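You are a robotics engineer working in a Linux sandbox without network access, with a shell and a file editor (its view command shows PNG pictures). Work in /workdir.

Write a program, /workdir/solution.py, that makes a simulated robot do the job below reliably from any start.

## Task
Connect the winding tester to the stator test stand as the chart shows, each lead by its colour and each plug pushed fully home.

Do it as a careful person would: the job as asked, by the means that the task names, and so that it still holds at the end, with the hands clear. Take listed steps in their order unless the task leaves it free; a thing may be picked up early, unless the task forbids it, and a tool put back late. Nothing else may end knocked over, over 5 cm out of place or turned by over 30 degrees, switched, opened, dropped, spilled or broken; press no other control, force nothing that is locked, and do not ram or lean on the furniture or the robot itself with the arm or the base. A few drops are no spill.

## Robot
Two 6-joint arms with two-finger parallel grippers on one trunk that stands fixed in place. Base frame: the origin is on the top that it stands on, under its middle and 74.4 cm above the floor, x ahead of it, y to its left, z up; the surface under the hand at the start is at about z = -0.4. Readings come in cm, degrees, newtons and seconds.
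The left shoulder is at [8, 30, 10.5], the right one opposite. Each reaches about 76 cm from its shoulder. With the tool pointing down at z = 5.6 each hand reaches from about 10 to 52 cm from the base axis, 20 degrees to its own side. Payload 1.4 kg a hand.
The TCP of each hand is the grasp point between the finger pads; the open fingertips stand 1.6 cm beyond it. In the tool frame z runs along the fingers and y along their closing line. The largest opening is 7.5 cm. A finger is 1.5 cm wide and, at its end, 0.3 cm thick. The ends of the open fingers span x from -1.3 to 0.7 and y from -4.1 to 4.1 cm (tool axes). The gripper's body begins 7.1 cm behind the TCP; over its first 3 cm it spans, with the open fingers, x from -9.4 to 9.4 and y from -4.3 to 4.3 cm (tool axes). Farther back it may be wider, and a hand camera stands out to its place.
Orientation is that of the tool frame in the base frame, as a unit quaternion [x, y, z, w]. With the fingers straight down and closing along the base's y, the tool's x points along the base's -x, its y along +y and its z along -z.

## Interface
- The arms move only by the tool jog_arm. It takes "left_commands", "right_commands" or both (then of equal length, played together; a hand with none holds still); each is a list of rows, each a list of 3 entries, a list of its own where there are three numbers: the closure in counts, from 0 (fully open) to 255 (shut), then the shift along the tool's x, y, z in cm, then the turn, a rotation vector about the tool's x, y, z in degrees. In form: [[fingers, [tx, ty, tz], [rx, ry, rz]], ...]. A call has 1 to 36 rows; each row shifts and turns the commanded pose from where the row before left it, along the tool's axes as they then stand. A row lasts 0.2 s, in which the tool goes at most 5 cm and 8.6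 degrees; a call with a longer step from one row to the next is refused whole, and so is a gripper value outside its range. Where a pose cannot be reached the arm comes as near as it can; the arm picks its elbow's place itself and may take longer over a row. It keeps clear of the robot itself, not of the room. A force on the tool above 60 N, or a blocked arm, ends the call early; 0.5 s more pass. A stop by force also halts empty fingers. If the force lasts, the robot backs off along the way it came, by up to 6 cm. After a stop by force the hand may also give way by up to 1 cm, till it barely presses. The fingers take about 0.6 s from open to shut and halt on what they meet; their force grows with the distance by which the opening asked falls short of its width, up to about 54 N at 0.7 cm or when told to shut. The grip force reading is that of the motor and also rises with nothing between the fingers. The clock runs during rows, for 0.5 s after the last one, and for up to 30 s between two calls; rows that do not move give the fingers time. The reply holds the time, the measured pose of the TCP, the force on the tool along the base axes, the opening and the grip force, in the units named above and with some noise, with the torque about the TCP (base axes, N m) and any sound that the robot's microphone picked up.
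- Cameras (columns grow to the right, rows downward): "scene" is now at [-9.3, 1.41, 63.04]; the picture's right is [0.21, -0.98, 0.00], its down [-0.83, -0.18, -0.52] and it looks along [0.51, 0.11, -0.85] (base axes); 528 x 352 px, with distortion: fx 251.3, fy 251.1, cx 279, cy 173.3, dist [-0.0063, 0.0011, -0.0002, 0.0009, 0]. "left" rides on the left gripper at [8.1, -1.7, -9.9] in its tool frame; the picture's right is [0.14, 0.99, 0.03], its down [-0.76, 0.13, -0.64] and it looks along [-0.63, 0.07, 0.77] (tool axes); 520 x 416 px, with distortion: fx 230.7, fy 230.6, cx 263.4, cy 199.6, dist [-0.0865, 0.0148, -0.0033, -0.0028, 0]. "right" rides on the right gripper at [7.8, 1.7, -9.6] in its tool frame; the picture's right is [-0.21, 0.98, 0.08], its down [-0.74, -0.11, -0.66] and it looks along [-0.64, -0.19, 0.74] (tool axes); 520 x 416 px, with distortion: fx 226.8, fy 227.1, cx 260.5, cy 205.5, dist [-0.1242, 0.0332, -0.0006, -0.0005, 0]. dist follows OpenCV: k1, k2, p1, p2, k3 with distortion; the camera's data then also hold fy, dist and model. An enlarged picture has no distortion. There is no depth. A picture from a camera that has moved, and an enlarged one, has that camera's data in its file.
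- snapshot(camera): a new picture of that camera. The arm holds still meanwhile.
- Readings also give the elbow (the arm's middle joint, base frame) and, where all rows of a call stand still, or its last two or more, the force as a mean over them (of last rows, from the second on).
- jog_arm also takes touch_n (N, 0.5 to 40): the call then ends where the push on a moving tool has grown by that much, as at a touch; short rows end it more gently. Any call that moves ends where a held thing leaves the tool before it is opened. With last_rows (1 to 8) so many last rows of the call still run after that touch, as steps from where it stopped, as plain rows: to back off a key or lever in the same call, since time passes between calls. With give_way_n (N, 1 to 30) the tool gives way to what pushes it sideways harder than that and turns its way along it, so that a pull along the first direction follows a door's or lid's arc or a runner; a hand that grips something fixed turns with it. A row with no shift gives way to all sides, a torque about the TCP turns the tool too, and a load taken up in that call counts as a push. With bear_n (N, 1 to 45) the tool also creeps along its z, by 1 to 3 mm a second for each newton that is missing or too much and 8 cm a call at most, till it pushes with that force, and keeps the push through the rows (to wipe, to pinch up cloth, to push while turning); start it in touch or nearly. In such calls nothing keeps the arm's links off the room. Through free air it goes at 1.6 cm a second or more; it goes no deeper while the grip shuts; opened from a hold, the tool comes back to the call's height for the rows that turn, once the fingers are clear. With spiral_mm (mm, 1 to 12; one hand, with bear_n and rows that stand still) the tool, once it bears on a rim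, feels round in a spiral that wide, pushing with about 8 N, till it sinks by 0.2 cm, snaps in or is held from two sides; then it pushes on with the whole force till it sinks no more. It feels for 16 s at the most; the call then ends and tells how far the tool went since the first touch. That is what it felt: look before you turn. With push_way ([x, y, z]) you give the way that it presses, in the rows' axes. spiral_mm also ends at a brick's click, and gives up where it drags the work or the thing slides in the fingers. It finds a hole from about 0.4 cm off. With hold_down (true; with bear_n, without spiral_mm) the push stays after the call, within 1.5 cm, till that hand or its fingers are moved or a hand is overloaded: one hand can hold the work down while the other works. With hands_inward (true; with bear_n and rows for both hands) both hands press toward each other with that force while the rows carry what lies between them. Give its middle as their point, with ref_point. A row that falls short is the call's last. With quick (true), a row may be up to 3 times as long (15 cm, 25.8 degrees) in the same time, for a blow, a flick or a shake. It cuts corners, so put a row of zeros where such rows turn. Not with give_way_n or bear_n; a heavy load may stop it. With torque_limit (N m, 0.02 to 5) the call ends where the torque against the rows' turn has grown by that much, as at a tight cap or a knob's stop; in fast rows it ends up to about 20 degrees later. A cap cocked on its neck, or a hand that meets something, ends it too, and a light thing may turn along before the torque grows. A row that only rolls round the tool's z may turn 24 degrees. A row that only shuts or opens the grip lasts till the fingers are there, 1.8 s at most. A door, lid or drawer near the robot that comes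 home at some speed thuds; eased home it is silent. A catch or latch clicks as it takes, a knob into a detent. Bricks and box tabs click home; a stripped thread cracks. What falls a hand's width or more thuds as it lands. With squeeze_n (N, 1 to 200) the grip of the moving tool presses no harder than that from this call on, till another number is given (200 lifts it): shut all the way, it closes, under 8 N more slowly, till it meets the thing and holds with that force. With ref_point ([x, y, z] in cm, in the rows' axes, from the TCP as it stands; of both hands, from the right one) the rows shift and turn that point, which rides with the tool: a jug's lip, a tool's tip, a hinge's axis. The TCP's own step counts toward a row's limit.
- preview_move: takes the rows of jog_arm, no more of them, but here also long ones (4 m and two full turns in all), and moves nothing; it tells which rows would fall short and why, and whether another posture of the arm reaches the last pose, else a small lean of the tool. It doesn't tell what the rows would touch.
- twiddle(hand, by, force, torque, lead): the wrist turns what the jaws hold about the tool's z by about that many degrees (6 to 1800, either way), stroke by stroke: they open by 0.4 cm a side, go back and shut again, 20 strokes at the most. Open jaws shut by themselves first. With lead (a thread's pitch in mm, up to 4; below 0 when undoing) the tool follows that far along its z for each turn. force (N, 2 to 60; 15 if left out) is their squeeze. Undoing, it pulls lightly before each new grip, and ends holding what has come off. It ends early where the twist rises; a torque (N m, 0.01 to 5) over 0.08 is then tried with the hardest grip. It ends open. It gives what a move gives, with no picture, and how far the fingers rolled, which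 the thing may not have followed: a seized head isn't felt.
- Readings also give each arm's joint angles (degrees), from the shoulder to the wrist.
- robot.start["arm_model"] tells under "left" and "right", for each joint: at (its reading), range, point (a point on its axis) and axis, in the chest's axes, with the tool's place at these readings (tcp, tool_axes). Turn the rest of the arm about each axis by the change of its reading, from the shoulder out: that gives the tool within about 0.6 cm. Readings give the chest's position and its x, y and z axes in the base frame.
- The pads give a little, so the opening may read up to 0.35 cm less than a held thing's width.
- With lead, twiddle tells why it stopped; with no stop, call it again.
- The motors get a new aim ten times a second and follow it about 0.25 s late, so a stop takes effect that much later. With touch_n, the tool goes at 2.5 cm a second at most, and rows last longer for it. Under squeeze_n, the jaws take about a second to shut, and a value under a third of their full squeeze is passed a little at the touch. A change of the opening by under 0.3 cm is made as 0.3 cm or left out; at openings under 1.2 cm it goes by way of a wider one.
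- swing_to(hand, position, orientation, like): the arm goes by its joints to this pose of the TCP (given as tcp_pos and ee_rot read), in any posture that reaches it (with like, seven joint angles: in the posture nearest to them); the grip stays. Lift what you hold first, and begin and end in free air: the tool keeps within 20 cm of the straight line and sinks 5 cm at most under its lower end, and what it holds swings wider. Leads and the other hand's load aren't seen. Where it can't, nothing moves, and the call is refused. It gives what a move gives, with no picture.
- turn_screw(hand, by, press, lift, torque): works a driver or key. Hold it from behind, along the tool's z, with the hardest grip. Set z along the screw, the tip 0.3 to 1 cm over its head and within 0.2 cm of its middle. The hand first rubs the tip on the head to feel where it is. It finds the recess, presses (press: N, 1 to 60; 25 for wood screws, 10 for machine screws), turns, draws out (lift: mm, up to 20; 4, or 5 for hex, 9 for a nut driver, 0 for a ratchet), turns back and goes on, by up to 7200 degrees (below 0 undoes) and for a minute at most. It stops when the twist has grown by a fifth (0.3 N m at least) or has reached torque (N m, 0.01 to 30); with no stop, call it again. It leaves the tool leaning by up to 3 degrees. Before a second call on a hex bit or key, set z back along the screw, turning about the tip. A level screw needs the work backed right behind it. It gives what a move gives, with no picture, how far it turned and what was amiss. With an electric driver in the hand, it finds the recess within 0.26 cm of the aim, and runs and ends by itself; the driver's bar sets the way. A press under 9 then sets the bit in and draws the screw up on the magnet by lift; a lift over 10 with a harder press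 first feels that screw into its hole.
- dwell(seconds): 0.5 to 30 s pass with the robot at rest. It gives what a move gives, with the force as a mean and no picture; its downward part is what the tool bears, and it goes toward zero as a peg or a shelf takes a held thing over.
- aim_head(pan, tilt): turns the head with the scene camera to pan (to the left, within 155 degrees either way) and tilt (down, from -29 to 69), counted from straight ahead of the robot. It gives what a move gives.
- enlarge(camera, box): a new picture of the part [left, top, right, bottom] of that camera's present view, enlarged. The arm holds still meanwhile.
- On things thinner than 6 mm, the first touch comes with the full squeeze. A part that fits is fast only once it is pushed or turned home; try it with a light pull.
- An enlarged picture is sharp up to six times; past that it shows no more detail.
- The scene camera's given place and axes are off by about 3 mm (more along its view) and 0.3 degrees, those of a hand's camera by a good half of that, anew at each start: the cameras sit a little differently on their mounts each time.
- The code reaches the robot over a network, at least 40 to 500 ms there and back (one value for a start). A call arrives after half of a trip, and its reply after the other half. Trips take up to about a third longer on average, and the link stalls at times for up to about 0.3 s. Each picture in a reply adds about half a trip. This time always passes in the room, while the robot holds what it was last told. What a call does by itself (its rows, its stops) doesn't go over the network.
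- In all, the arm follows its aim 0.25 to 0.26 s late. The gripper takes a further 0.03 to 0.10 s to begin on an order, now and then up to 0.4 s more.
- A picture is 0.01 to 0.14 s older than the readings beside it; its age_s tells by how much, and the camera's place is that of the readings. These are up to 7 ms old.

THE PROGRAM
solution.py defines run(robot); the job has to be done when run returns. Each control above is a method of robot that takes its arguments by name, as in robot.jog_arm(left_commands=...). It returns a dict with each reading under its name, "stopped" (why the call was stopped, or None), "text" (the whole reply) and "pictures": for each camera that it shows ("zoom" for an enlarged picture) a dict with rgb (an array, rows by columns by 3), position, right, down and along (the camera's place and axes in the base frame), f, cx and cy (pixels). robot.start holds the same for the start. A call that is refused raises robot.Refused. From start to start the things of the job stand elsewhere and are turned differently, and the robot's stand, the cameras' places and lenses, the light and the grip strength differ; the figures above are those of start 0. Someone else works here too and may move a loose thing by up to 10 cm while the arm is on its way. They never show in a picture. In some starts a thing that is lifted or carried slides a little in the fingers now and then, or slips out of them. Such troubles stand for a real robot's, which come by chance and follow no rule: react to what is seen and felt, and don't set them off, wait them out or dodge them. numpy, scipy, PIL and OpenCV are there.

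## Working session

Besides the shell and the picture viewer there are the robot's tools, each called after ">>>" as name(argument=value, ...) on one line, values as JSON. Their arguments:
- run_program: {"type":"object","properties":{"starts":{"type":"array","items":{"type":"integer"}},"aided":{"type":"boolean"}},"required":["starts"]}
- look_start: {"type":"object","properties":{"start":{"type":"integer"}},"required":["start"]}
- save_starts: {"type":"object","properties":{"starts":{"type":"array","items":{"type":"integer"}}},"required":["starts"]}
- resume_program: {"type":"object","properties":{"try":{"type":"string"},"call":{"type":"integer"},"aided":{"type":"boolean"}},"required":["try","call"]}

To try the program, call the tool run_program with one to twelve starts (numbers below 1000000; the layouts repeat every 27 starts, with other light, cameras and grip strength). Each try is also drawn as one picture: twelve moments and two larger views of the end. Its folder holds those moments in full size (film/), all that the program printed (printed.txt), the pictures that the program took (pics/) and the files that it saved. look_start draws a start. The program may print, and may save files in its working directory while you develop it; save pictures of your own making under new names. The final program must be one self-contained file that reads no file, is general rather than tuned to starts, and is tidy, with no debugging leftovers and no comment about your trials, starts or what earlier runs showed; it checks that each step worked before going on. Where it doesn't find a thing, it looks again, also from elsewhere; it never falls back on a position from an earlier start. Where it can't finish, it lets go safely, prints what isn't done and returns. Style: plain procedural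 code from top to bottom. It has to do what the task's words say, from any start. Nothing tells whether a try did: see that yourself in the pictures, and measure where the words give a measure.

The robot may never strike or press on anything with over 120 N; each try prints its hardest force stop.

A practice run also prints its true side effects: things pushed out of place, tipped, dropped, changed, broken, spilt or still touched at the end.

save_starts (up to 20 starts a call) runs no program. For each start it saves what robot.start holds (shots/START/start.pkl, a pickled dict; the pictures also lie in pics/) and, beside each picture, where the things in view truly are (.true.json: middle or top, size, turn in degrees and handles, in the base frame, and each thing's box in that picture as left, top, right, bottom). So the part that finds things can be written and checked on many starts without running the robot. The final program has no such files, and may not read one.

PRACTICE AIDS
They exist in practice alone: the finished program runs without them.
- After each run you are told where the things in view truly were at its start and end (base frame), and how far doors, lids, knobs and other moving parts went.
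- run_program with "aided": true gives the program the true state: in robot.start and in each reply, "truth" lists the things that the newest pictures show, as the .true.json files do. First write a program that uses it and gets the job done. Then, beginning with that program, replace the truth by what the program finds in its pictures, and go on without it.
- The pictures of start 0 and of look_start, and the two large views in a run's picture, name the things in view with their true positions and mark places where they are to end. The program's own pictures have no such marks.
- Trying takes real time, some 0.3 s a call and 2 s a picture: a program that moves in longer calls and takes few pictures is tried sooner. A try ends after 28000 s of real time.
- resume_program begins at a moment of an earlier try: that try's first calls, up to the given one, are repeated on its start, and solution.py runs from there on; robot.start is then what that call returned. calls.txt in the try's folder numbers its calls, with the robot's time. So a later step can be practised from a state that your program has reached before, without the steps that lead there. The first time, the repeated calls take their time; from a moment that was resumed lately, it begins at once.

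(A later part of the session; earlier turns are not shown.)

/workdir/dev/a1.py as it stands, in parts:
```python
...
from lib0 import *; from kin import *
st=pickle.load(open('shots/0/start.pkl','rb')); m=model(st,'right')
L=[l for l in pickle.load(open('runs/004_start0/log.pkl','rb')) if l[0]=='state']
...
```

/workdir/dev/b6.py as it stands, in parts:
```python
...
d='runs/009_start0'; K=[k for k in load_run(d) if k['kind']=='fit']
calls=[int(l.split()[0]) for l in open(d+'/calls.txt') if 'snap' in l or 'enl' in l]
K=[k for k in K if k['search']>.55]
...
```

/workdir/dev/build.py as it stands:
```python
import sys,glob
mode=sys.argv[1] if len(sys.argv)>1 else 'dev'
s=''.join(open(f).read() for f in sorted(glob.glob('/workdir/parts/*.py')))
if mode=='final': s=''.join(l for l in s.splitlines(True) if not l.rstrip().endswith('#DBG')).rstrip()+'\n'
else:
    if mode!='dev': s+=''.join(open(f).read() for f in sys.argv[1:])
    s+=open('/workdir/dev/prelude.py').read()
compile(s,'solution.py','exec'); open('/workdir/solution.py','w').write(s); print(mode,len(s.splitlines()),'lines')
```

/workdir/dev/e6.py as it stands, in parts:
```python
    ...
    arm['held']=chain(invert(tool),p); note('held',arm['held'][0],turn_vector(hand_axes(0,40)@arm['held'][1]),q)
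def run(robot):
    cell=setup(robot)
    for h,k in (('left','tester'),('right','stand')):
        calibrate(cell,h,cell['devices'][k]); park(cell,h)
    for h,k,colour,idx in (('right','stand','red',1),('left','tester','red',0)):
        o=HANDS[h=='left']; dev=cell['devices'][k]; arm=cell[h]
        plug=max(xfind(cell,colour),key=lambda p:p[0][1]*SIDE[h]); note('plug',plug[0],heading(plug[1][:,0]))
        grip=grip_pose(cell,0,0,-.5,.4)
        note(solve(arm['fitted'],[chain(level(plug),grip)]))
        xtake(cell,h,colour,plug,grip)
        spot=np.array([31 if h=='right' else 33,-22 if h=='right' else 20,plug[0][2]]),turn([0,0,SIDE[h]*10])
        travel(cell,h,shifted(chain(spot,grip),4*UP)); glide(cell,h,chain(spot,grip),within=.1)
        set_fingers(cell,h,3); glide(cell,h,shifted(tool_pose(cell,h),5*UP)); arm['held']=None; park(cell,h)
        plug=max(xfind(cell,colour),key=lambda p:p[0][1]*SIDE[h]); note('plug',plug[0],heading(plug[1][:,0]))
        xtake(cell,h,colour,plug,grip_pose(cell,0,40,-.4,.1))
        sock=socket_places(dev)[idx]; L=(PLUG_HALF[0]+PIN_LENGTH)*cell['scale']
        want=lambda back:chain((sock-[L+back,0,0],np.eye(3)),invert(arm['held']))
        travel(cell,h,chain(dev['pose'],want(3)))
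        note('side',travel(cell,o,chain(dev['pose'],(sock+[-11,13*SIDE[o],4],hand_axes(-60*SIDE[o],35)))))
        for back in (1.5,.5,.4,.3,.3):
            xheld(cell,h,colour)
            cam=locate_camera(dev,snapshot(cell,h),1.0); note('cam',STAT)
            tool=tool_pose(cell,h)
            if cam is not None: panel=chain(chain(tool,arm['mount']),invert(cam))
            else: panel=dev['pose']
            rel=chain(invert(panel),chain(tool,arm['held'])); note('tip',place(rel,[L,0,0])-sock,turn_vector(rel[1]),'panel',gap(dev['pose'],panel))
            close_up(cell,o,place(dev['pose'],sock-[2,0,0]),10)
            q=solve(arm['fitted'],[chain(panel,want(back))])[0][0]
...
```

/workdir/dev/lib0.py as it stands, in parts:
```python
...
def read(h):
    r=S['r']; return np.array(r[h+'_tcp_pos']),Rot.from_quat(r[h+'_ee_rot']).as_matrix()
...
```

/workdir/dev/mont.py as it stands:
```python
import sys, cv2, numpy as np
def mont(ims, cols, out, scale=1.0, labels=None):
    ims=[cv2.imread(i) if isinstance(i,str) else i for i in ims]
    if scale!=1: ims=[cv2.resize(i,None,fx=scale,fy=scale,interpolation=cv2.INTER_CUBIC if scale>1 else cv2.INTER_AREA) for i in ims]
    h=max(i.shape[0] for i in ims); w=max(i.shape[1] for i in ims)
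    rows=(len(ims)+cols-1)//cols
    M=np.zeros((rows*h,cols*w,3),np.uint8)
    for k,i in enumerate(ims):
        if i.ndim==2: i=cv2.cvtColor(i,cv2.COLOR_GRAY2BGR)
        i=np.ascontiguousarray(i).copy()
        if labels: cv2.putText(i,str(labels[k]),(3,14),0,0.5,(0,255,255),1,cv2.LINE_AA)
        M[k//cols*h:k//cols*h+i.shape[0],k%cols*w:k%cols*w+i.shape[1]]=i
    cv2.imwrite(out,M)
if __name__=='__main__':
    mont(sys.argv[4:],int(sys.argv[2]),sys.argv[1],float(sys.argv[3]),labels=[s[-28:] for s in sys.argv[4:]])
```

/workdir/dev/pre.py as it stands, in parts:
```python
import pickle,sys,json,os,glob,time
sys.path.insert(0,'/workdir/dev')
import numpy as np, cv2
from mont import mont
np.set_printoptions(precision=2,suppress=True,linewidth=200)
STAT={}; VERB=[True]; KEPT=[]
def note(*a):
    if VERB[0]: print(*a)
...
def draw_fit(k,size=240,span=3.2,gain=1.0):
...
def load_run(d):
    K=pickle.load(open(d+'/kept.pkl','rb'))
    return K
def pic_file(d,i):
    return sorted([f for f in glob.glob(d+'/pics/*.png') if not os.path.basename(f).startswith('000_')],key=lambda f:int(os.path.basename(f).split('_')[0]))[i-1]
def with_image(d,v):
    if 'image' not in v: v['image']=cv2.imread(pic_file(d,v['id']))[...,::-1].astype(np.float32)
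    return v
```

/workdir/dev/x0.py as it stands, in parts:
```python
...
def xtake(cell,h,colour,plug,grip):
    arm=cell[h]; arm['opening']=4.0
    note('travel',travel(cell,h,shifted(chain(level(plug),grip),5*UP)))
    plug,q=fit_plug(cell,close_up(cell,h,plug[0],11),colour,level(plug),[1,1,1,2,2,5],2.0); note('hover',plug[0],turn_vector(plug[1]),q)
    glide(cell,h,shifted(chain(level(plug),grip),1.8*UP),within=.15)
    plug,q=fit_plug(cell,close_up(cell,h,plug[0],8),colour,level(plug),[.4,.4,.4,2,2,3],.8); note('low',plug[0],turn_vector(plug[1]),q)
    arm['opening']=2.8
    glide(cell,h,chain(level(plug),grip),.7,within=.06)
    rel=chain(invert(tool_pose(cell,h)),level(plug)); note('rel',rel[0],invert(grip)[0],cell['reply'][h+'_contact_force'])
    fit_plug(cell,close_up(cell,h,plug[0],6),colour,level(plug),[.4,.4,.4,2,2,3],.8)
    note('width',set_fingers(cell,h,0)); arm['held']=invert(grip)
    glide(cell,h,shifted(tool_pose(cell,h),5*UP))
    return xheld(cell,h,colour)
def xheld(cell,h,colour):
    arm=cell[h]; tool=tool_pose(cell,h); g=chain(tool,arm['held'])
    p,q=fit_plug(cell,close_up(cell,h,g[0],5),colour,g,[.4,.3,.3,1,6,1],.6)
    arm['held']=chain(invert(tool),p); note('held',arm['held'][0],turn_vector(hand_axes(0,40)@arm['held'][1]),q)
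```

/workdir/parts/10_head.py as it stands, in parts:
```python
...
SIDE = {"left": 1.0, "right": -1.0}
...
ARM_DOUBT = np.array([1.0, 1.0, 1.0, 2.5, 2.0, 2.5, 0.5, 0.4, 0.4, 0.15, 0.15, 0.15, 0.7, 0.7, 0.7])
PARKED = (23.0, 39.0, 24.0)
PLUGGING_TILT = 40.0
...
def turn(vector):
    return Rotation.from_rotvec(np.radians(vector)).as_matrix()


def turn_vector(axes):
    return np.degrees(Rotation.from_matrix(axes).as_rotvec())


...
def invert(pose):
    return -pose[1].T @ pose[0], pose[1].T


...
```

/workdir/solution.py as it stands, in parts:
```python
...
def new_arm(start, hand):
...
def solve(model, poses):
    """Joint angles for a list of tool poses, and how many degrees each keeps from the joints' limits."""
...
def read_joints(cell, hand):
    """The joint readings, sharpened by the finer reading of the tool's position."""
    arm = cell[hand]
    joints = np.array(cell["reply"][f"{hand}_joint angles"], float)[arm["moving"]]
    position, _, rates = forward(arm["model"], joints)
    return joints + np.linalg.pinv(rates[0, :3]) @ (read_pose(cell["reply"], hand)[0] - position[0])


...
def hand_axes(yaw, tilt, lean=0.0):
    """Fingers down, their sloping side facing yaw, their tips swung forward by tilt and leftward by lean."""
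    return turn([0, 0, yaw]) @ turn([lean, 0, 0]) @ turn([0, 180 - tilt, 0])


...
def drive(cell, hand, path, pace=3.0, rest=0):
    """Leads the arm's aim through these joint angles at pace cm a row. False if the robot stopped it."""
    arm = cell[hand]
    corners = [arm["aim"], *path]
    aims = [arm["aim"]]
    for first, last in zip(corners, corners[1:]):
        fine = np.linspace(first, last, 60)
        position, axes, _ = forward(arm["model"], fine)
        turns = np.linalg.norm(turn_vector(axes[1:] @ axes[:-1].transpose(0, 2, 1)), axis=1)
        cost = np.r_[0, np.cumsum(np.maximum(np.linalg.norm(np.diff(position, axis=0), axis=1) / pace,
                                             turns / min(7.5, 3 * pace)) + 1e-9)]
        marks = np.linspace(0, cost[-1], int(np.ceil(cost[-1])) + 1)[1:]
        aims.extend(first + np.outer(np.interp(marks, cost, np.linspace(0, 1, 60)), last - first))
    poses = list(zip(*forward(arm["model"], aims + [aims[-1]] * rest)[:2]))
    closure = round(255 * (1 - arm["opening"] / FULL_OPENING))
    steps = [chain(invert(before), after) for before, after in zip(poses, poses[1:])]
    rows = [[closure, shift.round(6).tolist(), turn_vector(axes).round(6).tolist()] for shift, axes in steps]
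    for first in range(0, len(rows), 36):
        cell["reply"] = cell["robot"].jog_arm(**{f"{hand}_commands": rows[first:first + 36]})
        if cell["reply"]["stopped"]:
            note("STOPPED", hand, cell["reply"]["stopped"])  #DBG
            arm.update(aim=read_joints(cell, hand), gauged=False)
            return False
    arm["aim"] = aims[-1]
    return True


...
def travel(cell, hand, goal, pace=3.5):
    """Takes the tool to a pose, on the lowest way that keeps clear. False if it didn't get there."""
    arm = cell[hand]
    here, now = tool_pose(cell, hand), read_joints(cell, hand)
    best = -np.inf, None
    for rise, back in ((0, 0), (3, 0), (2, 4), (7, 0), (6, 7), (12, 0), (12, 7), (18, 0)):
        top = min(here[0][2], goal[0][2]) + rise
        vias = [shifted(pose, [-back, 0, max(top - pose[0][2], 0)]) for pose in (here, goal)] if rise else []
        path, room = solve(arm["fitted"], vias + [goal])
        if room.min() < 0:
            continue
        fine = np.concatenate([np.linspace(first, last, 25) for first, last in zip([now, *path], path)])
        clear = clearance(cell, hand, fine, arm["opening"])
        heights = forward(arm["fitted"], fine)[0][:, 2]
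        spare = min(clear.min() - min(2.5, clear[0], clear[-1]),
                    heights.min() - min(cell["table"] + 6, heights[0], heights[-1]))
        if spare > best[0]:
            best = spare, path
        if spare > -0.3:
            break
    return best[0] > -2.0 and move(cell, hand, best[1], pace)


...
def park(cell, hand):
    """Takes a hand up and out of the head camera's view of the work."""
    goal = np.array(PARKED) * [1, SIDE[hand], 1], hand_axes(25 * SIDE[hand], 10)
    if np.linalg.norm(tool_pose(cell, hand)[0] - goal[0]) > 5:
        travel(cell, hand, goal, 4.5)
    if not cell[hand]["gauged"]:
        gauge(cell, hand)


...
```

View /workdir/view/m1.png

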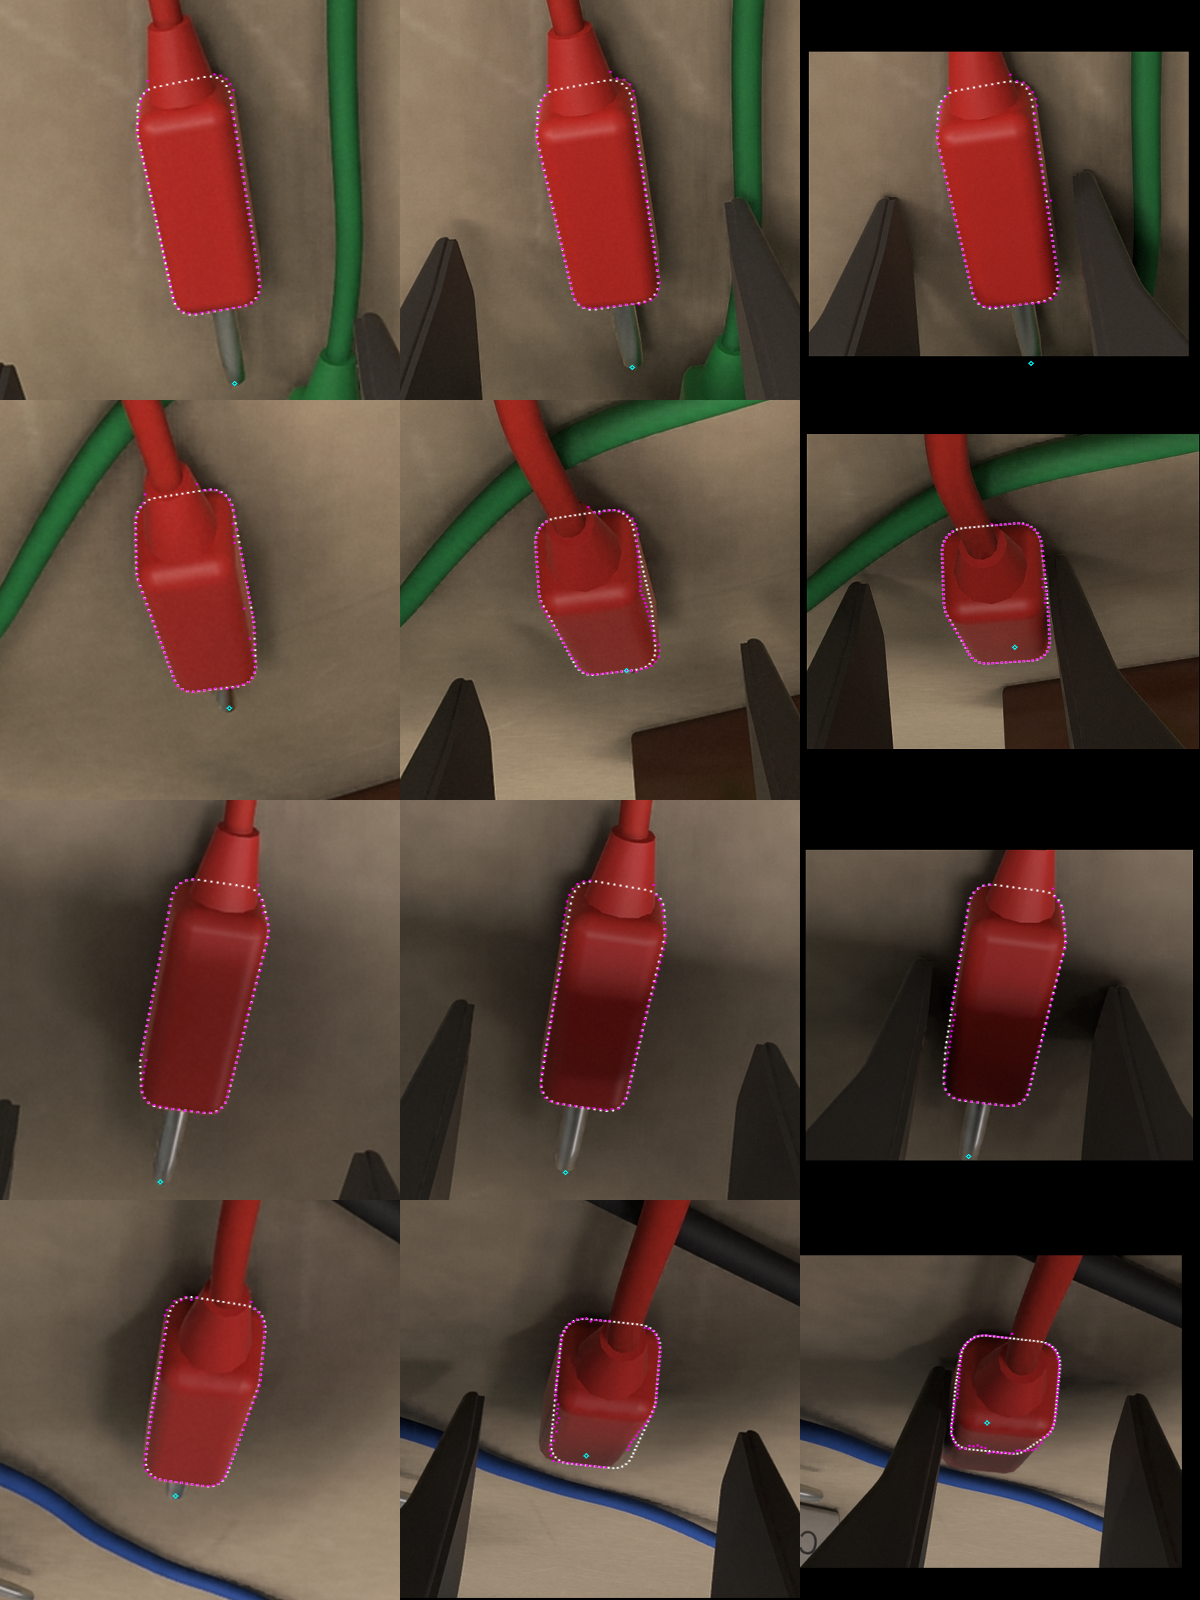

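```bash
cd /workdir && sed -i 's/^PLUG_HALF = .*/PLUG_HALF = np.array([1.667, 0.695, 0.695])/; s/^PLUG_ROUNDING = .*/PLUG_ROUNDING = 0.3/; s/^PIN_LENGTH = .*/PIN_LENGTH = 1.76/; s/^RELIEF_LENGTH = .*/RELIEF_LENGTH = 1.11/' parts/10_head.py && python3 - <<'E'
p='parts/40_arms.py'; s=open(p).read()
s=s.replace('''    arm["aim"] = aims[-1]
''','''    arm["aim"] = aims[-1]
    note("    drive", hand[0], len(rows), "q", read_joints(cell, hand).round(), "lead", arm["aim"] - read_joints(cell, hand), "tcp", cell["reply"][hand + "_tcp_pos"], "F", cell["reply"][hand + "_contact_force"], "w", cell["reply"][hand + "_width"], *[l for l in cell["reply"]["text"].splitlines() if not l.startswith(("left_", "right_", "chest", "head", "time")) and "allow a turn" not in l])  #DBG
''')
s=s.replace('''    return best[0] > -2.0 and''','''    note("  travel", hand, best[0], rise, room.min(), goal[0])  #DBG
    return best[0] > -2.0 and''')
open(p,'w').write(s)
s=open('dev/e6.py').read(); s=s[s.index('def run(robot)'):].replace(",('left','tester','red',0))",",)")
open('dev/e6.py','w').write(s)
E
python3 dev/build.py dev/x0.py dev/e6.py
```

```text
dev/x0.py 918 lines
```

>>> run_program(starts=[0])

```text
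start 0: the program ran to its end; ended at 172 s after 140 calls; force stops 0; side effects: none; picture: runs/011_start0/film.png
truly, at the start (base frame, cm): red test lead middle [29.7, -1.5, -0.1]; red plug middle [34.5, 23.6, 0.3], turned -155.0 degrees; red plug middle [26.2, -25.6, 0.3], turned -178.0 degrees; yellow test lead middle [20.8, 9.6, -0.1]; yellow plug middle [22.6, 35.0, 0.3], turned -155.0 degrees; yellow plug middle [21.7, -16.2, 0.3], turned -84.0 degrees; blue test lead middle [39.2, 8.8, -0.1]; blue plug middle [42.8, 34.1, 0.3], turned -35.0 degrees; blue plug middle [36.9, -16.9, 0.3], turned -52.0 degrees; black test lead middle [24.5, 2.0, -0.1]; black plug middle [28.8, 26.2, 0.3], turned -85.0 degrees; black plug middle [13.9, -19.6, 0.3], turned -178.0 degrees; green test lead middle [34.1, -6.0, 0.0]; green plug middle [42.7, 18.6, 0.3], turned -144.0 degrees; green plug middle [28.9, -30.7, 0.3], turned -22.0 degrees; stator test stand middle [46.5, -19.6, 6.7], turned -96.0 degrees
truly, at the end (base frame, cm): red test lead middle [30.1, -0.7, 0.3]; red plug middle [34.7, 23.5, 0.3], turned 7.0 degrees; red plug middle [39.8, -13.8, 0.7], turned 28.0 degrees; yellow test lead middle [20.8, 9.6, -0.1]; yellow plug middle [22.6, 35.0, 0.3], turned -155.0 degrees; yellow plug middle [21.7, -16.2, 0.3], turned -84.0 degrees; blue test lead middle [39.2, 8.8, -0.1]; blue plug middle [42.8, 34.1, 0.3], turned -37.0 degrees; blue plug middle [36.8, -17.0, 0.3], turned 77.0 degrees; black test lead middle [24.7, 2.7, -0.1]; black plug middle [28.6, 27.7, 0.3], turned -128.0 degrees; black plug middle [13.7, -19.8, 0.3], turned 179.0 degrees; green test lead middle [34.1, -6.0, 0.0]; green plug middle [42.7, 18.6, 0.3], turned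 -142.0 degrees; green plug middle [28.9, -30.7, 0.3], turned -24.0 degrees; stator test stand middle [47.8, -19.7, 6.7], turned -101.0 degrees
```

```bash
cd /workdir && sed -n '/ plug \[/,$p' runs/011_start0/log.txt | grep -v settle | cut -c1-260 | sed 's/  */ /g' | head -60
```

```text
[36 38s] plug [ 26.82 -25.02 0.13] -73.23
[36 38s] (array([[ 1.37, -5.95, 136.28, 50.52, 89.71, 73.76]]), array([37.48]))
[36 38s] travel right 0.29 0 24.69 [ 26.82 -25.02 6.35]
[37 45s] drive r 14 q [ 1. -10. 128. 63. 90. 74.] lead [-0.25 0.69 -0.85 0.53 -0.46 0.36] tcp [26.06, -25.17, 6.33] F [-3.1, 1.2, -2.0] w 4.00
[37 45s] travel True
[38 45s] hover [ 26.72 -25.36 -0.28] [ -2.94 1.44 -72.94] 0.84
[39 48s] drive r 6 q [ 1. -7. 134. 54. 90. 73.] lead [-0.24 0.38 0.88 -0.47 0.28 -0.61] tcp [26.13, -25.5, 2.91] F [-0.2, 1.4, 1.7] w 4.00
[40 49s] drive r 5 q [ 1. -7. 134. 54. 90. 73.] lead [-0.11 0.09 0.73 -0.02 0. -0.1 ] tcp [25.99, -25.46, 2.85] F [2.5, -0.4, 1.0] w 4.00
[41 49s] low [ 26.67 -25.39 -0.26] [ -3.52 1.24 -72.76] 0.82
[42 52s] drive r 6 q [ 0. -5. 137. 50. 90. 72.] lead [-0.18 0.29 1.13 -0.96 0.29 -0.36] tcp [25.93, -25.53, 1.17] F [-0.3, 1.2, 4.1] w 2.81
[43 54s] drive r 5 q [ 1. -6. 137. 50. 90. 72.] lead [-0.12 -0.68 0.78 -0.37 0.02 -0.09] tcp [26.03, -25.48, 1.21] F [4.2, 1.0, -0.4] w 2.81
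[44 55s] drive r 5 q [ 1. -6. 137. 50. 90. 72.] lead [-0.01 0.97 0.1 -0.05 0.02 0. ] tcp [26.0, -25.47, 1.17] F [-2.5, -0.2, 1.9] w 2.81
[44 55s] rel [-0.09 -0.05 1.29] [-0. 0. 1.22] [-2.5, -0.2, 1.9]
[46 57s] drive r 4 q [ 1. -6. 137. 50. 90. 72.] lead [ 0.02 0.77 0.25 -0.39 -0.01 -0. ] tcp [25.92, -25.49, 1.17] F [-3.4, -1.1, 4.1] w 1.28
[46 57s] width 1.28
[47 60s] drive r 8 q [ 1. -10. 129. 63. 90. 72.] lead [-0.05 -0.65 -0.74 0.49 -0.06 -0.01] tcp [25.88, -25.49, 6.05] F [-0.8, -0.5, -2.9] w 1.28
[48 60s] held [-0.05 -0.19 1.34] [ 0.35 -48.58 -1.59] 0.59
[48 60s] travel right 0.00 0 27.36 [ 31. -22. 5.35]
[49 63s] drive r 12 q [ 13. 8. 112. 60. 90. 23.] lead [ 0.39 0.81 -0.77 0.02 -0.09 -1.06] tcp [30.46, -22.33, 5.39] F [-5.0, -2.0, -1.3] w 1.26
[50 65s] drive r 6 q [ 13. 12. 117. 53. 90. 23.] lead [ 0.34 0.59 1.4 -1.7 0.06 -0.77] tcp [30.31, -22.44, 1.76] F [-1.3, -0.5, 4.2] w 1.26
[51 67s] drive r 5 q [ 13. 11. 118. 52. 90. 23.] lead [ 0.17 -0.65 1.1 -1.17 0.12 -0. ] tcp [30.37, -22.47, 1.72] F [4.3, 0.8, 1.3] w 1.26
[52 69s] drive r 5 q [ 13. 11. 118. 52. 90. 23.] lead [ 0.38 0.12 1.34 -1.72 -0.11 0. ] tcp [30.36, -22.37, 1.69] F [1.1, -1.7, 3.4] w 1.26
[53 70s] drive r 4 q [ 13. 11. 118. 52. 90. 23.] lead [ 0.47 0.14 1.35 -1.82 -0.19 -0.2 ] tcp [30.35, -22.42, 1.71] F [1.6, -0.4, 5.2] w 2.96
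[54 73s] drive r 8 q [ 13. 8. 111. 63. 90. 23.] lead [ 0.19 -0.65 -1.1 0.72 -0.14 0.01] tcp [30.26, -22.55, 6.4] F [-0.5, -0.2, -1.6] w 2.96
[54 73s] travel right -inf 18 -90.00 [ 23. -39. 24.]
[60 73s] plug [ 30.98 -23.41 0.13] -35.46
[60 73s] travel right 0.00 0 38.58 [ 30.18 -22.84 6.02]
[61 78s] drive r 10 q [ 31. -16. 137. 41. 126. 60.] lead [ 0.64 -0.67 0.74 -0.14 0.96 0.61] tcp [29.79, -23.18, 5.83] F [4.6, 1.8, 1.4] w 3.96
[61 78s] travel True
[62 78s] hover [ 30.95 -23.45 0.16] [ -0.18 -0.98 -35.75] 0.81
[63 80s] drive r 5 q [ 31. -13. 142. 33. 126. 60.] lead [ 0.62 0.27 0.86 -0.33 0.97 0.65] tcp [29.67, -23.26, 2.55] F [0.2, -0.2, 2.6] w 3.96
[64 82s] drive r 5 q [ 31. -13. 142. 34. 126. 60.] lead [ 0.18 -0.59 -0.85 0.97 0.03 -0. ] tcp [29.67, -23.32, 2.78] F [-0.1, 0.6, -2.2] w 3.96
[65 84s] drive r 5 q [ 31. -13. 142. 34. 126. 60.] lead [ 0.58 0.12 -1.06 1.4 0.03 -0.01] tcp [29.6, -23.24, 2.74] F [-1.0, -2.4, -2.2] w 3.96
[66 84s] low [ 30.95 -23.43 0.16] [ -0.31 -0.54 -35.75] 0.71
[67 86s] drive r 7 q [ 32. -11. 145. 29. 126. 61.] lead [ 0.43 1.14 1.07 -1.51 0.55 0.38] tcp [29.49, -23.34, 1.13] F [-2.1, -0.6, 8.1] w 2.75
[68 88s] drive r 5 q [ 32. -11. 145. 29. 126. 60.] lead [ 0.12 1.19 0.21 -1.76 -0.04 0.1 ] tcp [29.5, -23.35, 1.14] F [-6.3, -3.1, 7.9] w 2.74
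[69 90s] drive r 5 q [ 32. -11. 145. 29. 126. 60.] lead [-0.04 1.25 0.13 -1.82 -0.31 -0.1 ] tcp [29.51, -23.36, 1.13] F [-7.0, -3.2, 8.3] w 2.74
[69 90s] rel [-0.14 0.11 1.37] [-0.18 0. 1.31] [-7.0, -3.2, 8.3]
[71 92s] drive r 4 q [ 32. -11. 145. 29. 126. 60.] lead [ 0.01 1.1 0.18 -1.22 -0.29 0.1 ] tcp [29.71, -23.26, 1.14] F [-5.1, -1.5, 6.8] w 1.28
[71 92s] width 1.28
[72 94s] drive r 8 q [ 32. -16. 136. 43. 126. 60.] lead [ 0.16 -0.65 -0.95 0.93 -0. 0.09] tcp [29.6, -23.35, 6.0] F [-1.0, -0.5, -3.2] w 1.28
[73 94s] held [-0.01 -0.12 1.45] [ 0.18 5.59 -1.4 ] 0.57
[73 94s] travel right 0.00 0 37.24 [ 34.23 -13.52 4.24]
[74 97s] drive r 8 q [ 41. -6. 138. 14. 121. 35.] lead [ 0.51 0.1 0.94 -0.8 -1. -0.54] tcp [33.8, -14.11, 3.69] F [-1.1, -0.9, 2.3] w 1.28
[74 97s] travel left 1.03 0 62.51 [31.94 -0.32 7.24]
[75 100s] drive l 10 q [ 48. 7. 113. 25. 78. -12.] lead [ 0.18 1. -0.73 0.6 -0.66 -0.8 ] tcp [30.93, -1.36, 7.89] F [-4.2, 4.0, -1.1] w 7.50
[75 100s] side True
[76 100s] held [ 0.08 -0.15 1.53] [ 0.3 10.68 -2.8 ] 0.70
[77 100s] cam {'calls': 77, 'pics': 39, 'marks': 19, 'kept': 16, 'good': 16, 'med': 0.005}
[77 100s] tip [-2.85 -0.26 -1.11] [-0.63 4.98 -1.24] panel [-0.06 0.08 0.23 0.11 0.2 -0.16]
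[79 102s] drive r 5 q [ 41. -6. 141. 5. 122. 30.] lead [-0.05 -1.13 0.75 -0.54 1.01 -0.34] tcp [35.14, -14.06, 4.0] F [2.5, 3.3, -0.1] w 1.28
[80 104s] drive r 5 q [ 41. -6. 140. 6. 122. 30.] lead [ 0.46 -1.29 -1.01 1.28 0.81 0.1 ] tcp [35.1, -14.03, 4.29] F [0.4, -0.3, -4.1] w 1.28
[81 106s] drive r 5 q [ 41. -7. 140. 6. 122. 30.] lead [ 0.08 -0.95 -0.09 0.28 -0.7 0.1 ] tcp [35.2, -14.1, 4.57] F [2.1, 1.0, -1.7] w 1.28
[82 108s] drive r 5 q [ 41. -6. 140. 6. 122. 30.] lead [ 0.46 0.54 -0.07 0.27 -0.04 0.1 ] tcp [35.08, -14.1, 4.06] F [-1.6, -0.2, 1.4] w 1.28
[83 108s] held [ 0.1 -0.16 1.56] [ 1.06 12.08 -3.33] 0.81
[84 108s] cam {'calls': 84, 'pics': 42, 'marks': 19, 'kept': 17, 'good': 17, 'med': 0.005}
[84 108s] tip [-1.6 -0.08 -0.53] [-0.04 1.91 -0.14] panel [-0.03 -0.01 0.24 0.11 0.1 -0.42]
[86 111s] drive r 5 q [ 40. -5. 140. 4. 123. 28.] lead [-0.01 0.58 -0.66 -0.89 0.67 -0.6 ] tcp [36.25, -14.05, 4.56] F [-3.8, -2.3, -0.6] w 1.28
[87 112s] drive r 5 q [ 40. -5. 140. 3. 123. 29.] lead [-0.01 -1.01 1.16 -0.95 -0.78 -0.07] tcp [36.26, -14.04, 4.59] F [1.5, 3.4, 0.0] w 1.28
[88 114s] drive r 5 q [ 40. -5. 140. 3. 123. 29.] lead [ 0.02 -0.25 1.15 -0.91 -0.14 0.02] tcp [36.13, -14.03, 4.45] F [1.4, 1.5, 1.1] w 1.28
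```

```bash
cd /workdir && sed -n '/^\[77 /,$p' runs/011_start0/log.txt | grep -v 'drive\|cam' | cut -c1-260 | sed 's/  */ /g' | head -50; cat > dev/fits.py <<'E'
exec(open('/workdir/dev/pre.py').read())
d=sys.argv[1]; a,b=int(sys.argv[2]),int(sys.argv[3])
K=[k for k in load_run(d) if k['kind']=='fit' and a<=k['call']<=b]
if len(sys.argv)>4: K=[k for k in K if eval(sys.argv[4])]
for k in K: with_image(d,k['view'])
mont([draw_fit(k,300,2.2,.7) for k in K],6,'view/m1.png',1,[k['call'] for k in K])
E
cat > dev/pics.py <<'E'
import sys,glob,os
sys.path.insert(0,'/workdir/dev')
from mont import mont
import cv2,numpy as np
# pics.py run cols scale call call ... (r suffix: turn by 180)
d=sys.argv[1]
calls=[int(l.split()[0]) for l in open(d+'/calls.txt') if 'snap' in l or 'enl' in l]
F=sorted([f for f in glob.glob(d+'/pics/*.png') if not os.path.basename(f).startswith('000_')],key=lambda f:int(os.path.basename(f).split('_')[0]))
ims=[];labs=[]
for a in sys.argv[4:]:
    r=a.endswith('r'); a=a.rstrip('r'); lo,hi=(map(int,a.split('-')) if '-' in a else (int(a),int(a)))
    for c in calls:
        if lo<=c<=hi and calls.index(c)<len(F):
            im=cv2.imread(F[calls.index(c)]); im=(255*(im/255)**.75).astype(np.uint8); ims.append(im[::-1,::-1] if r else im); labs.append(c)
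mont(ims,int(sys.argv[2]),'/workdir/view/m2.png',float(sys.argv[3]),labs)
E
python3 dev/fits.py runs/011_start0 70 120; python3 dev/pics.py runs/011_start0 4 0.8 78r 85r 106r 112r 116r 120r 126r 134r
```

```text
[77 100s] tip [-2.85 -0.26 -1.11] [-0.63 4.98 -1.24] panel [-0.06 0.08 0.23 0.11 0.2 -0.16]
[79 102s] settle right [-0.31 -1. 2.34 -7.18 1.57 -3.74] -> [ 0.24 -0.53 -0.52 0.96 0.35 0.26] lead [-0.05 -1.13 0.75 -0.54 1.01 -0.34]
[80 104s] settle right [ 0.24 -0.53 -0.52 0.96 0.35 0.26] -> [-0.08 -0.26 -0. -0.01 -0.13 0.25] lead [ 0.46 -1.29 -1.01 1.28 0.81 0.1 ]
[81 106s] settle right [-0.08 -0.26 -0. -0.01 -0.13 0.25] -> [ 0.17 0.29 -0.02 -0.01 -0.04 0.25] lead [ 0.08 -0.95 -0.09 0.28 -0.7 0.1 ]
[82 108s] settle right [ 0.17 0.29 -0.02 -0.01 -0.04 0.25] -> [-0.02 -0.69 -0.01 -0.01 -0.15 0.25] lead [ 0.46 0.54 -0.07 0.27 -0.04 0.1 ]
[83 108s] held [ 0.1 -0.16 1.56] [ 1.06 12.08 -3.33] 0.81
[84 108s] tip [-1.6 -0.08 -0.53] [-0.04 1.91 -0.14] panel [-0.03 -0.01 0.24 0.11 0.1 -0.42]
[86 111s] settle right [-0.91 0.69 -0.16 -2.96 0.32 -2. ] -> [-0.05 -0.09 0.35 -0.16 -0.16 -0.2 ] lead [-0.01 0.58 -0.66 -0.89 0.67 -0.6 ]
[87 112s] settle right [-0.05 -0.09 0.35 -0.16 -0.16 -0.2 ] -> [-0.01 -0. 0.3 -0.09 -0.08 -0.3 ] lead [-0.01 -1.01 1.16 -0.95 -0.78 -0.07]
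[88 114s] settle right [-0.01 -0. 0.3 -0.09 -0.08 -0.3 ] -> [-0.22 -0.05 0.05 0.02 -0.19 -0.3 ] lead [ 0.02 -0.25 1.15 -0.91 -0.14 0.02]
[89 116s] settle right [-0.22 -0.05 0.05 0.02 -0.19 -0.3 ] -> [-0.11 -0.05 0.08 -0.06 -0.09 -0.3 ] lead [-0.12 -0.2 1.21 0.1 -0.85 0.02]
[90 116s] held [ 0.08 -0.16 1.59] [ 1.5 11.65 -3.39] 0.82
[91 116s] tip [-0.52 0.16 0.01] [ 0.52 -0.54 0.1 ] panel [-0.03 -0.12 0.26 0.22 0.19 -0.67]
[93 119s] settle right [-0.39 0.3 -0.75 1.07 -0.22 -0.23] -> [-0.29 -0.19 -0.01 -0.47 -0.13 -0.13] lead [-0.39 0.42 -0.74 0.81 -0.96 0.13]
[94 121s] settle right [-0.29 -0.19 -0.01 -0.47 -0.13 -0.13] -> [ 0.17 -0.19 -0.02 0.13 0.23 -0.15] lead [-0.16 -1.2 0.22 -0.79 -0.7 -0. ]
[95 122s] settle right [ 0.17 -0.19 -0.02 0.13 0.23 -0.15] -> [-0.15 0.12 -0.09 0.04 -0.4 -0.14] lead [ 0.32 -1.04 0.16 0.95 0.3 0.04]
[96 124s] settle right [-0.15 0.12 -0.09 0.04 -0.4 -0.14] -> [ 0.15 -0.18 -0.02 0.05 0.08 -0.13] lead [-0.04 0.27 -0.76 0.08 -0.67 0.02]
[97 124s] held [ 0.08 -0.17 1.61] [ 1.81 12.38 -3.44] 0.85
[98 124s] tip [-0.39 -0.05 -0.18] [ 0.42 0.94 -0.25] panel [ 0.01 -0.14 0.26 0.12 0.16 -0.63]
[100 127s] settle right [ 0.39 -0.07 0.4 -1.04 0.82 -0.65] -> [ 0.04 -0. -0.23 -0.02 0.23 -0.15] lead [ 0.38 -1.07 0.97 -0.83 0.62 -0.71]
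[101 129s] settle right [ 0.04 -0. -0.23 -0.02 0.23 -0.15] -> [ 0.11 -0. -0.26 0.07 0.24 -0.15] lead [ 0.23 -0.38 -1.02 0.14 0.81 -0.04]
[102 131s] settle right [ 0.11 -0. -0.26 0.07 0.24 -0.15] -> [-0.01 0.07 -0.16 0.04 -0.27 -0.15] lead [ 0.36 -0.31 -1.12 0.03 0.49 -0.04]
[103 132s] settle right [-0.01 0.07 -0.16 0.04 -0.27 -0.15] -> [ 0.02 -0.01 0.33 0.06 -0.16 -0.15] lead [ 0.18 0.29 -0.76 0.08 -0.85 -0.05]
[104 132s] held [ 0.07 -0.17 1.65] [ 1.94 12.69 -3.41] 0.85
[105 132s] tip [ 0.03 -0.09 0.2 ] [ 0.36 -0.03 -0.47] panel [-0.07 0.06 0.27 0.2 0.14 -0.34]
[107 135s] settle right [ 0.6 -0.13 0.57 -0.2 0.25 -0.07] -> [ 0.03 -0.1 0.14 -0.13 -0.07 -0.06] lead [ 0.39 -1.17 1.16 -0.96 0.47 -0.03]
[108 137s] settle right [ 0.03 -0.1 0.14 -0.13 -0.07 -0.06] -> [ 0.2 0.07 -0.11 0.14 0.05 -0.06] lead [ 0.33 -1.08 1.02 -0.79 -0.05 -0.04]
[109 139s] settle right [ 0.2 0.07 -0.11 0.14 0.05 -0.06] -> [ 0.1 0. -0.06 0.06 0.04 -0.07] lead [ 0.48 0.3 -0.88 1. -0.17 -0.04]
[110 141s] settle right [ 0.1 0. -0.06 0.06 0.04 -0.07] -> [ 0.09 0.02 -0.04 0.07 0.04 -0.07] lead [ 0.56 -0.38 -0.91 0.09 -0.16 -0.04]
[111 142s] push 0 0 [0.07 0.04 0.13] [ 0.13 -0.24 -0.03] [-4.18, -2.38, -0.6] None []
[113 144s] push -0.30 0 [ 0.18 0.08 -0.06] [-0.11 0.03 0.38] [-4.46, -1.92, -0.16] None []
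[115 146s] push -0.60 0 [ 0.19 0.17 -0.31] [-0.22 0.57 0.87] [-6.79, -2.38, -0.18] None []
[117 148s] push -1 0 [ 0.17 0.25 -0.65] [-0.52 1.38 1.57] [-8.62, -2.65, -0.26] None []
[119 150s] push -1.40 0 [ 0.21 0.3 -0.95] [-0.78 2.3 2.12] [-10.43, -2.5, 0.19] None []
[121 152s] push -1.80 0 [ 0.21 0.33 -1.28] [-0.94 3.19 2.6 ] [-11.81, -2.34, 0.51] None []
[123 154s] push -1.80 2 [ 0.22 0.33 -1.27] [-0.98 3.33 2.61] [-11.99, -2.76, -0.17] None []
[125 156s] push -1.80 4 [ 0.26 0.33 -1.23] [-1.11 3.41 2.55] [-12.6, -1.96, -0.16] None []
[127 158s] push -1.80 6 [ 0.6 0.39 -1.11] [-0.77 3.37 2.31] [-11.17, -1.59, -1.25] None []
[129 160s] push -1.80 8 [ 0.95 0.39 -0.84] [-0.27 2.71 2.04] [-10.1, -0.19, -1.72] None []
[131 162s] push -1.80 10 [ 0.97 0.38 -0.82] [-0.24 2.65 2.01] [-11.94, -1.3, -1.81] None []
[133 164s] push -1.80 13 [2.03 0.63 0.18] [1.34 0.46 1.23] [-10.81, -1.35, -2.48] None []
[139 171s] travel right -inf 18 -90.00 [ 23. -39. 24.]
[139 171s] travel left -inf 18 -90.00 [23. 39. 24.]
[140 171s] END real 239.68 cpu 9.99
```

View /workdir/view/m1.png

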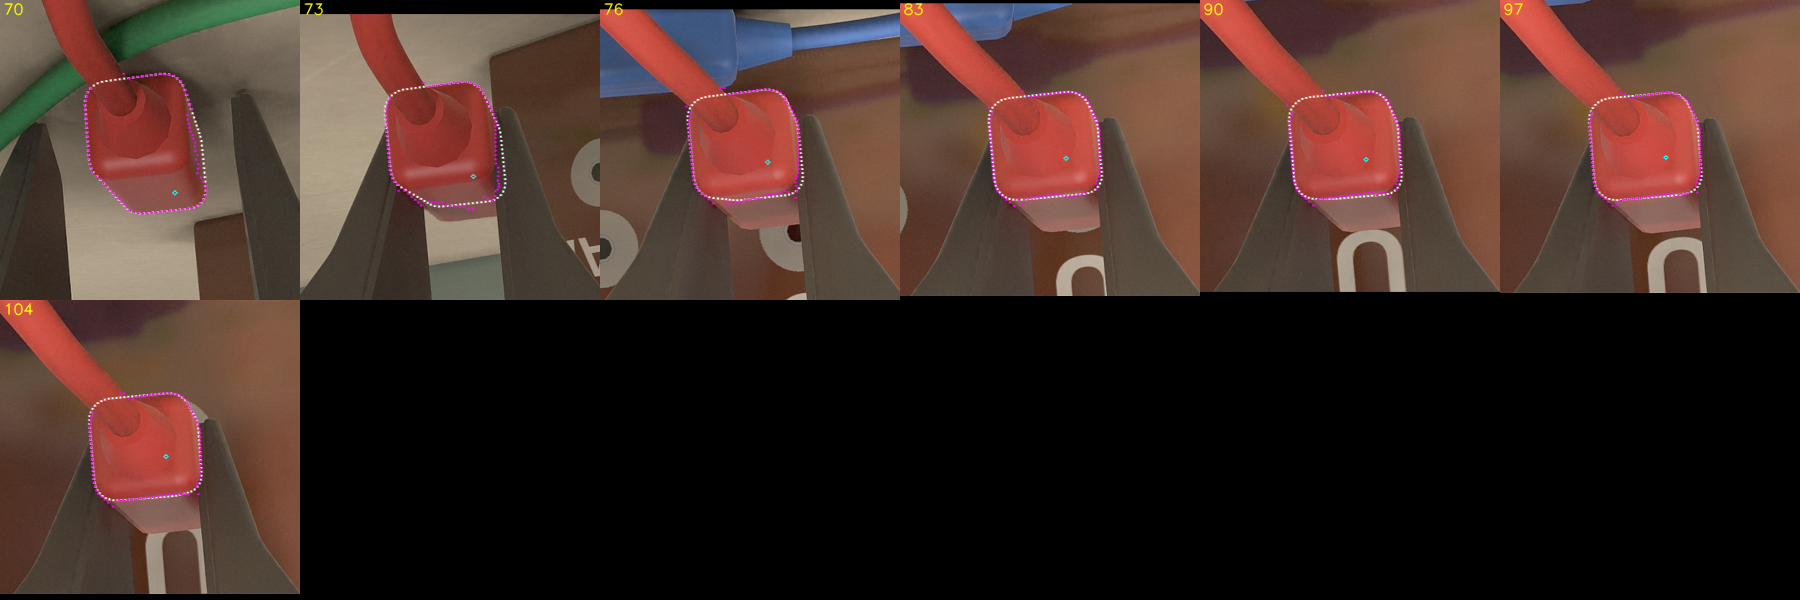

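View /workdir/view/m2.png

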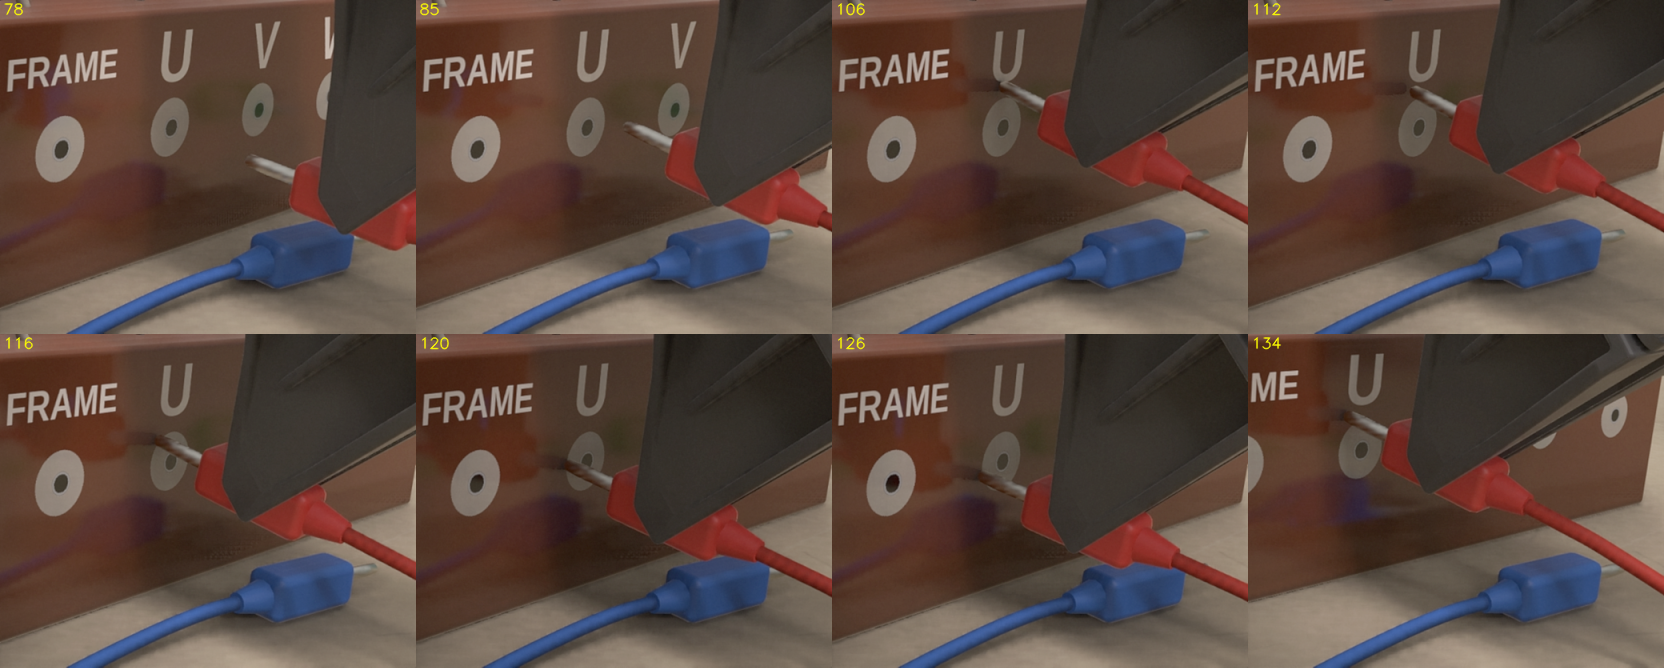

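```bash
cd /workdir && python3 - <<'E'
exec(open('/workdir/dev/pre.py').read())
st=pickle.load(open('shots/0/start.pkl','rb')); arm=new_arm(st,'left')
for p,y,t in (((23,39,24),25,30),((24,40,24),25,35),((22,42,24),35,30),((22,42,26),35,40)):
    print(solve(arm['model'],[(np.array(p,float),hand_axes(y,t))]))
p='parts/40_arms.py'; s=open(p).read().replace("hand_axes(25 * SIDE[hand], 10)","hand_axes(30 * SIDE[hand], 35)"); open(p,'w').write(s)
p='parts/10_head.py'; s=open(p).read().replace("(23.0, 39.0, 24.0)","(26.0, 42.0, 25.0)"); open(p,'w').write(s)
s=open('dev/x0.py').read().replace("[.4,.3,.3,1,6,1]","[.4,.3,.3,.3,.05,.05]").replace("arm['held']=invert(grip)\n","arm['held']=rel[0]*[1,0,1],turn([0,turn_vector(grip[1]@rel[1])[1],0])@grip[1].T\n")
s+='''
import pickle
def xsave(cell,name,**k):
    note('SAVE',name); pickle.dump(({k:v for k,v in cell.items() if k!='robot'},k),open(name+'.pkl','wb'))
def xload(robot,path):
    cell,k=pickle.load(open(path,'rb')); cell['robot']=robot; return cell,k
'''
open('dev/x0.py','w').write(s)
s=open('dev/e6.py').read(); s=s[:s.index("        for back in (1.5,")]+"        xsave(cell,'cell')\n"
open('dev/e6.py','w').write(s)
E
python3 dev/build.py dev/x0.py dev/e6.py
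```

```text
(array([[-28.76, -28.1 , 100.21,  77.94,  88.12,  -3.27]]), array([10.06]))
(array([[-30.67, -30.11, 103.14,  72.09,  86.75,  -4.66]]), array([15.91]))
(array([[-37.39, -26.7 ,  99.61,  77.11,  88.8 ,  -2.08]]), array([10.89]))
(array([[-37.93, -33.46, 101.51,  71.98,  88.11,  -2.25]]), array([16.02]))
dev/x0.py 899 lines
```

>>> run_program(starts=[0])

```text
start 0: the program ran to its end; ended at 112 s after 77 calls; force stops 0; side effects: red test lead b is still touched; picture: runs/012_start0/film.png
truly, at the start (base frame, cm): red test lead middle [29.7, -1.5, -0.1]; red plug middle [34.5, 23.6, 0.3], turned -155.0 degrees; red plug middle [26.2, -25.6, 0.3], turned -178.0 degrees; yellow test lead middle [20.8, 9.6, -0.1]; yellow plug middle [22.6, 35.0, 0.3], turned -155.0 degrees; yellow plug middle [21.7, -16.2, 0.3], turned -84.0 degrees; blue test lead middle [39.2, 8.8, -0.1]; blue plug middle [42.8, 34.1, 0.3], turned -35.0 degrees; blue plug middle [36.9, -16.9, 0.3], turned -52.0 degrees; black test lead middle [24.5, 2.0, -0.1]; black plug middle [28.8, 26.2, 0.3], turned -85.0 degrees; black plug middle [13.9, -19.6, 0.3], turned -178.0 degrees; green test lead middle [34.1, -6.0, 0.0]; green plug middle [42.7, 18.6, 0.3], turned -144.0 degrees; green plug middle [28.9, -30.7, 0.3], turned -22.0 degrees; stator test stand middle [46.5, -19.6, 6.7], turned -96.0 degrees
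truly, at the end (base frame, cm): red test lead middle [28.5, -0.3, 0.5]; red plug middle [34.6, 23.4, 0.3], turned -29.0 degrees; red plug middle [35.0, -14.1, 3.2], turned 68.0 degrees; yellow test lead middle [20.7, 9.6, -0.1]; yellow plug middle [22.6, 35.0, 0.3], turned -156.0 degrees; yellow plug middle [21.7, -16.2, 0.3], turned -84.0 degrees; blue test lead middle [39.2, 8.8, -0.1]; blue plug middle [42.8, 34.1, 0.3], turned -35.0 degrees; blue plug middle [36.9, -16.9, 0.3], turned -52.0 degrees; black test lead middle [24.7, 2.5, -0.1]; black plug middle [28.6, 27.3, 0.3], turned -110.0 degrees; black plug middle [13.7, -19.8, 0.3], turned -176.0 degrees; green test lead middle [34.1, -6.0, 0.0]; green plug middle [42.7, 18.6, 0.3], turned -143.0 degrees; green plug middle [28.9, -30.7, 0.3], turned -21.0 degrees; stator test stand middle [46.5, -19.6, 6.7], turned -96.0 degrees
```

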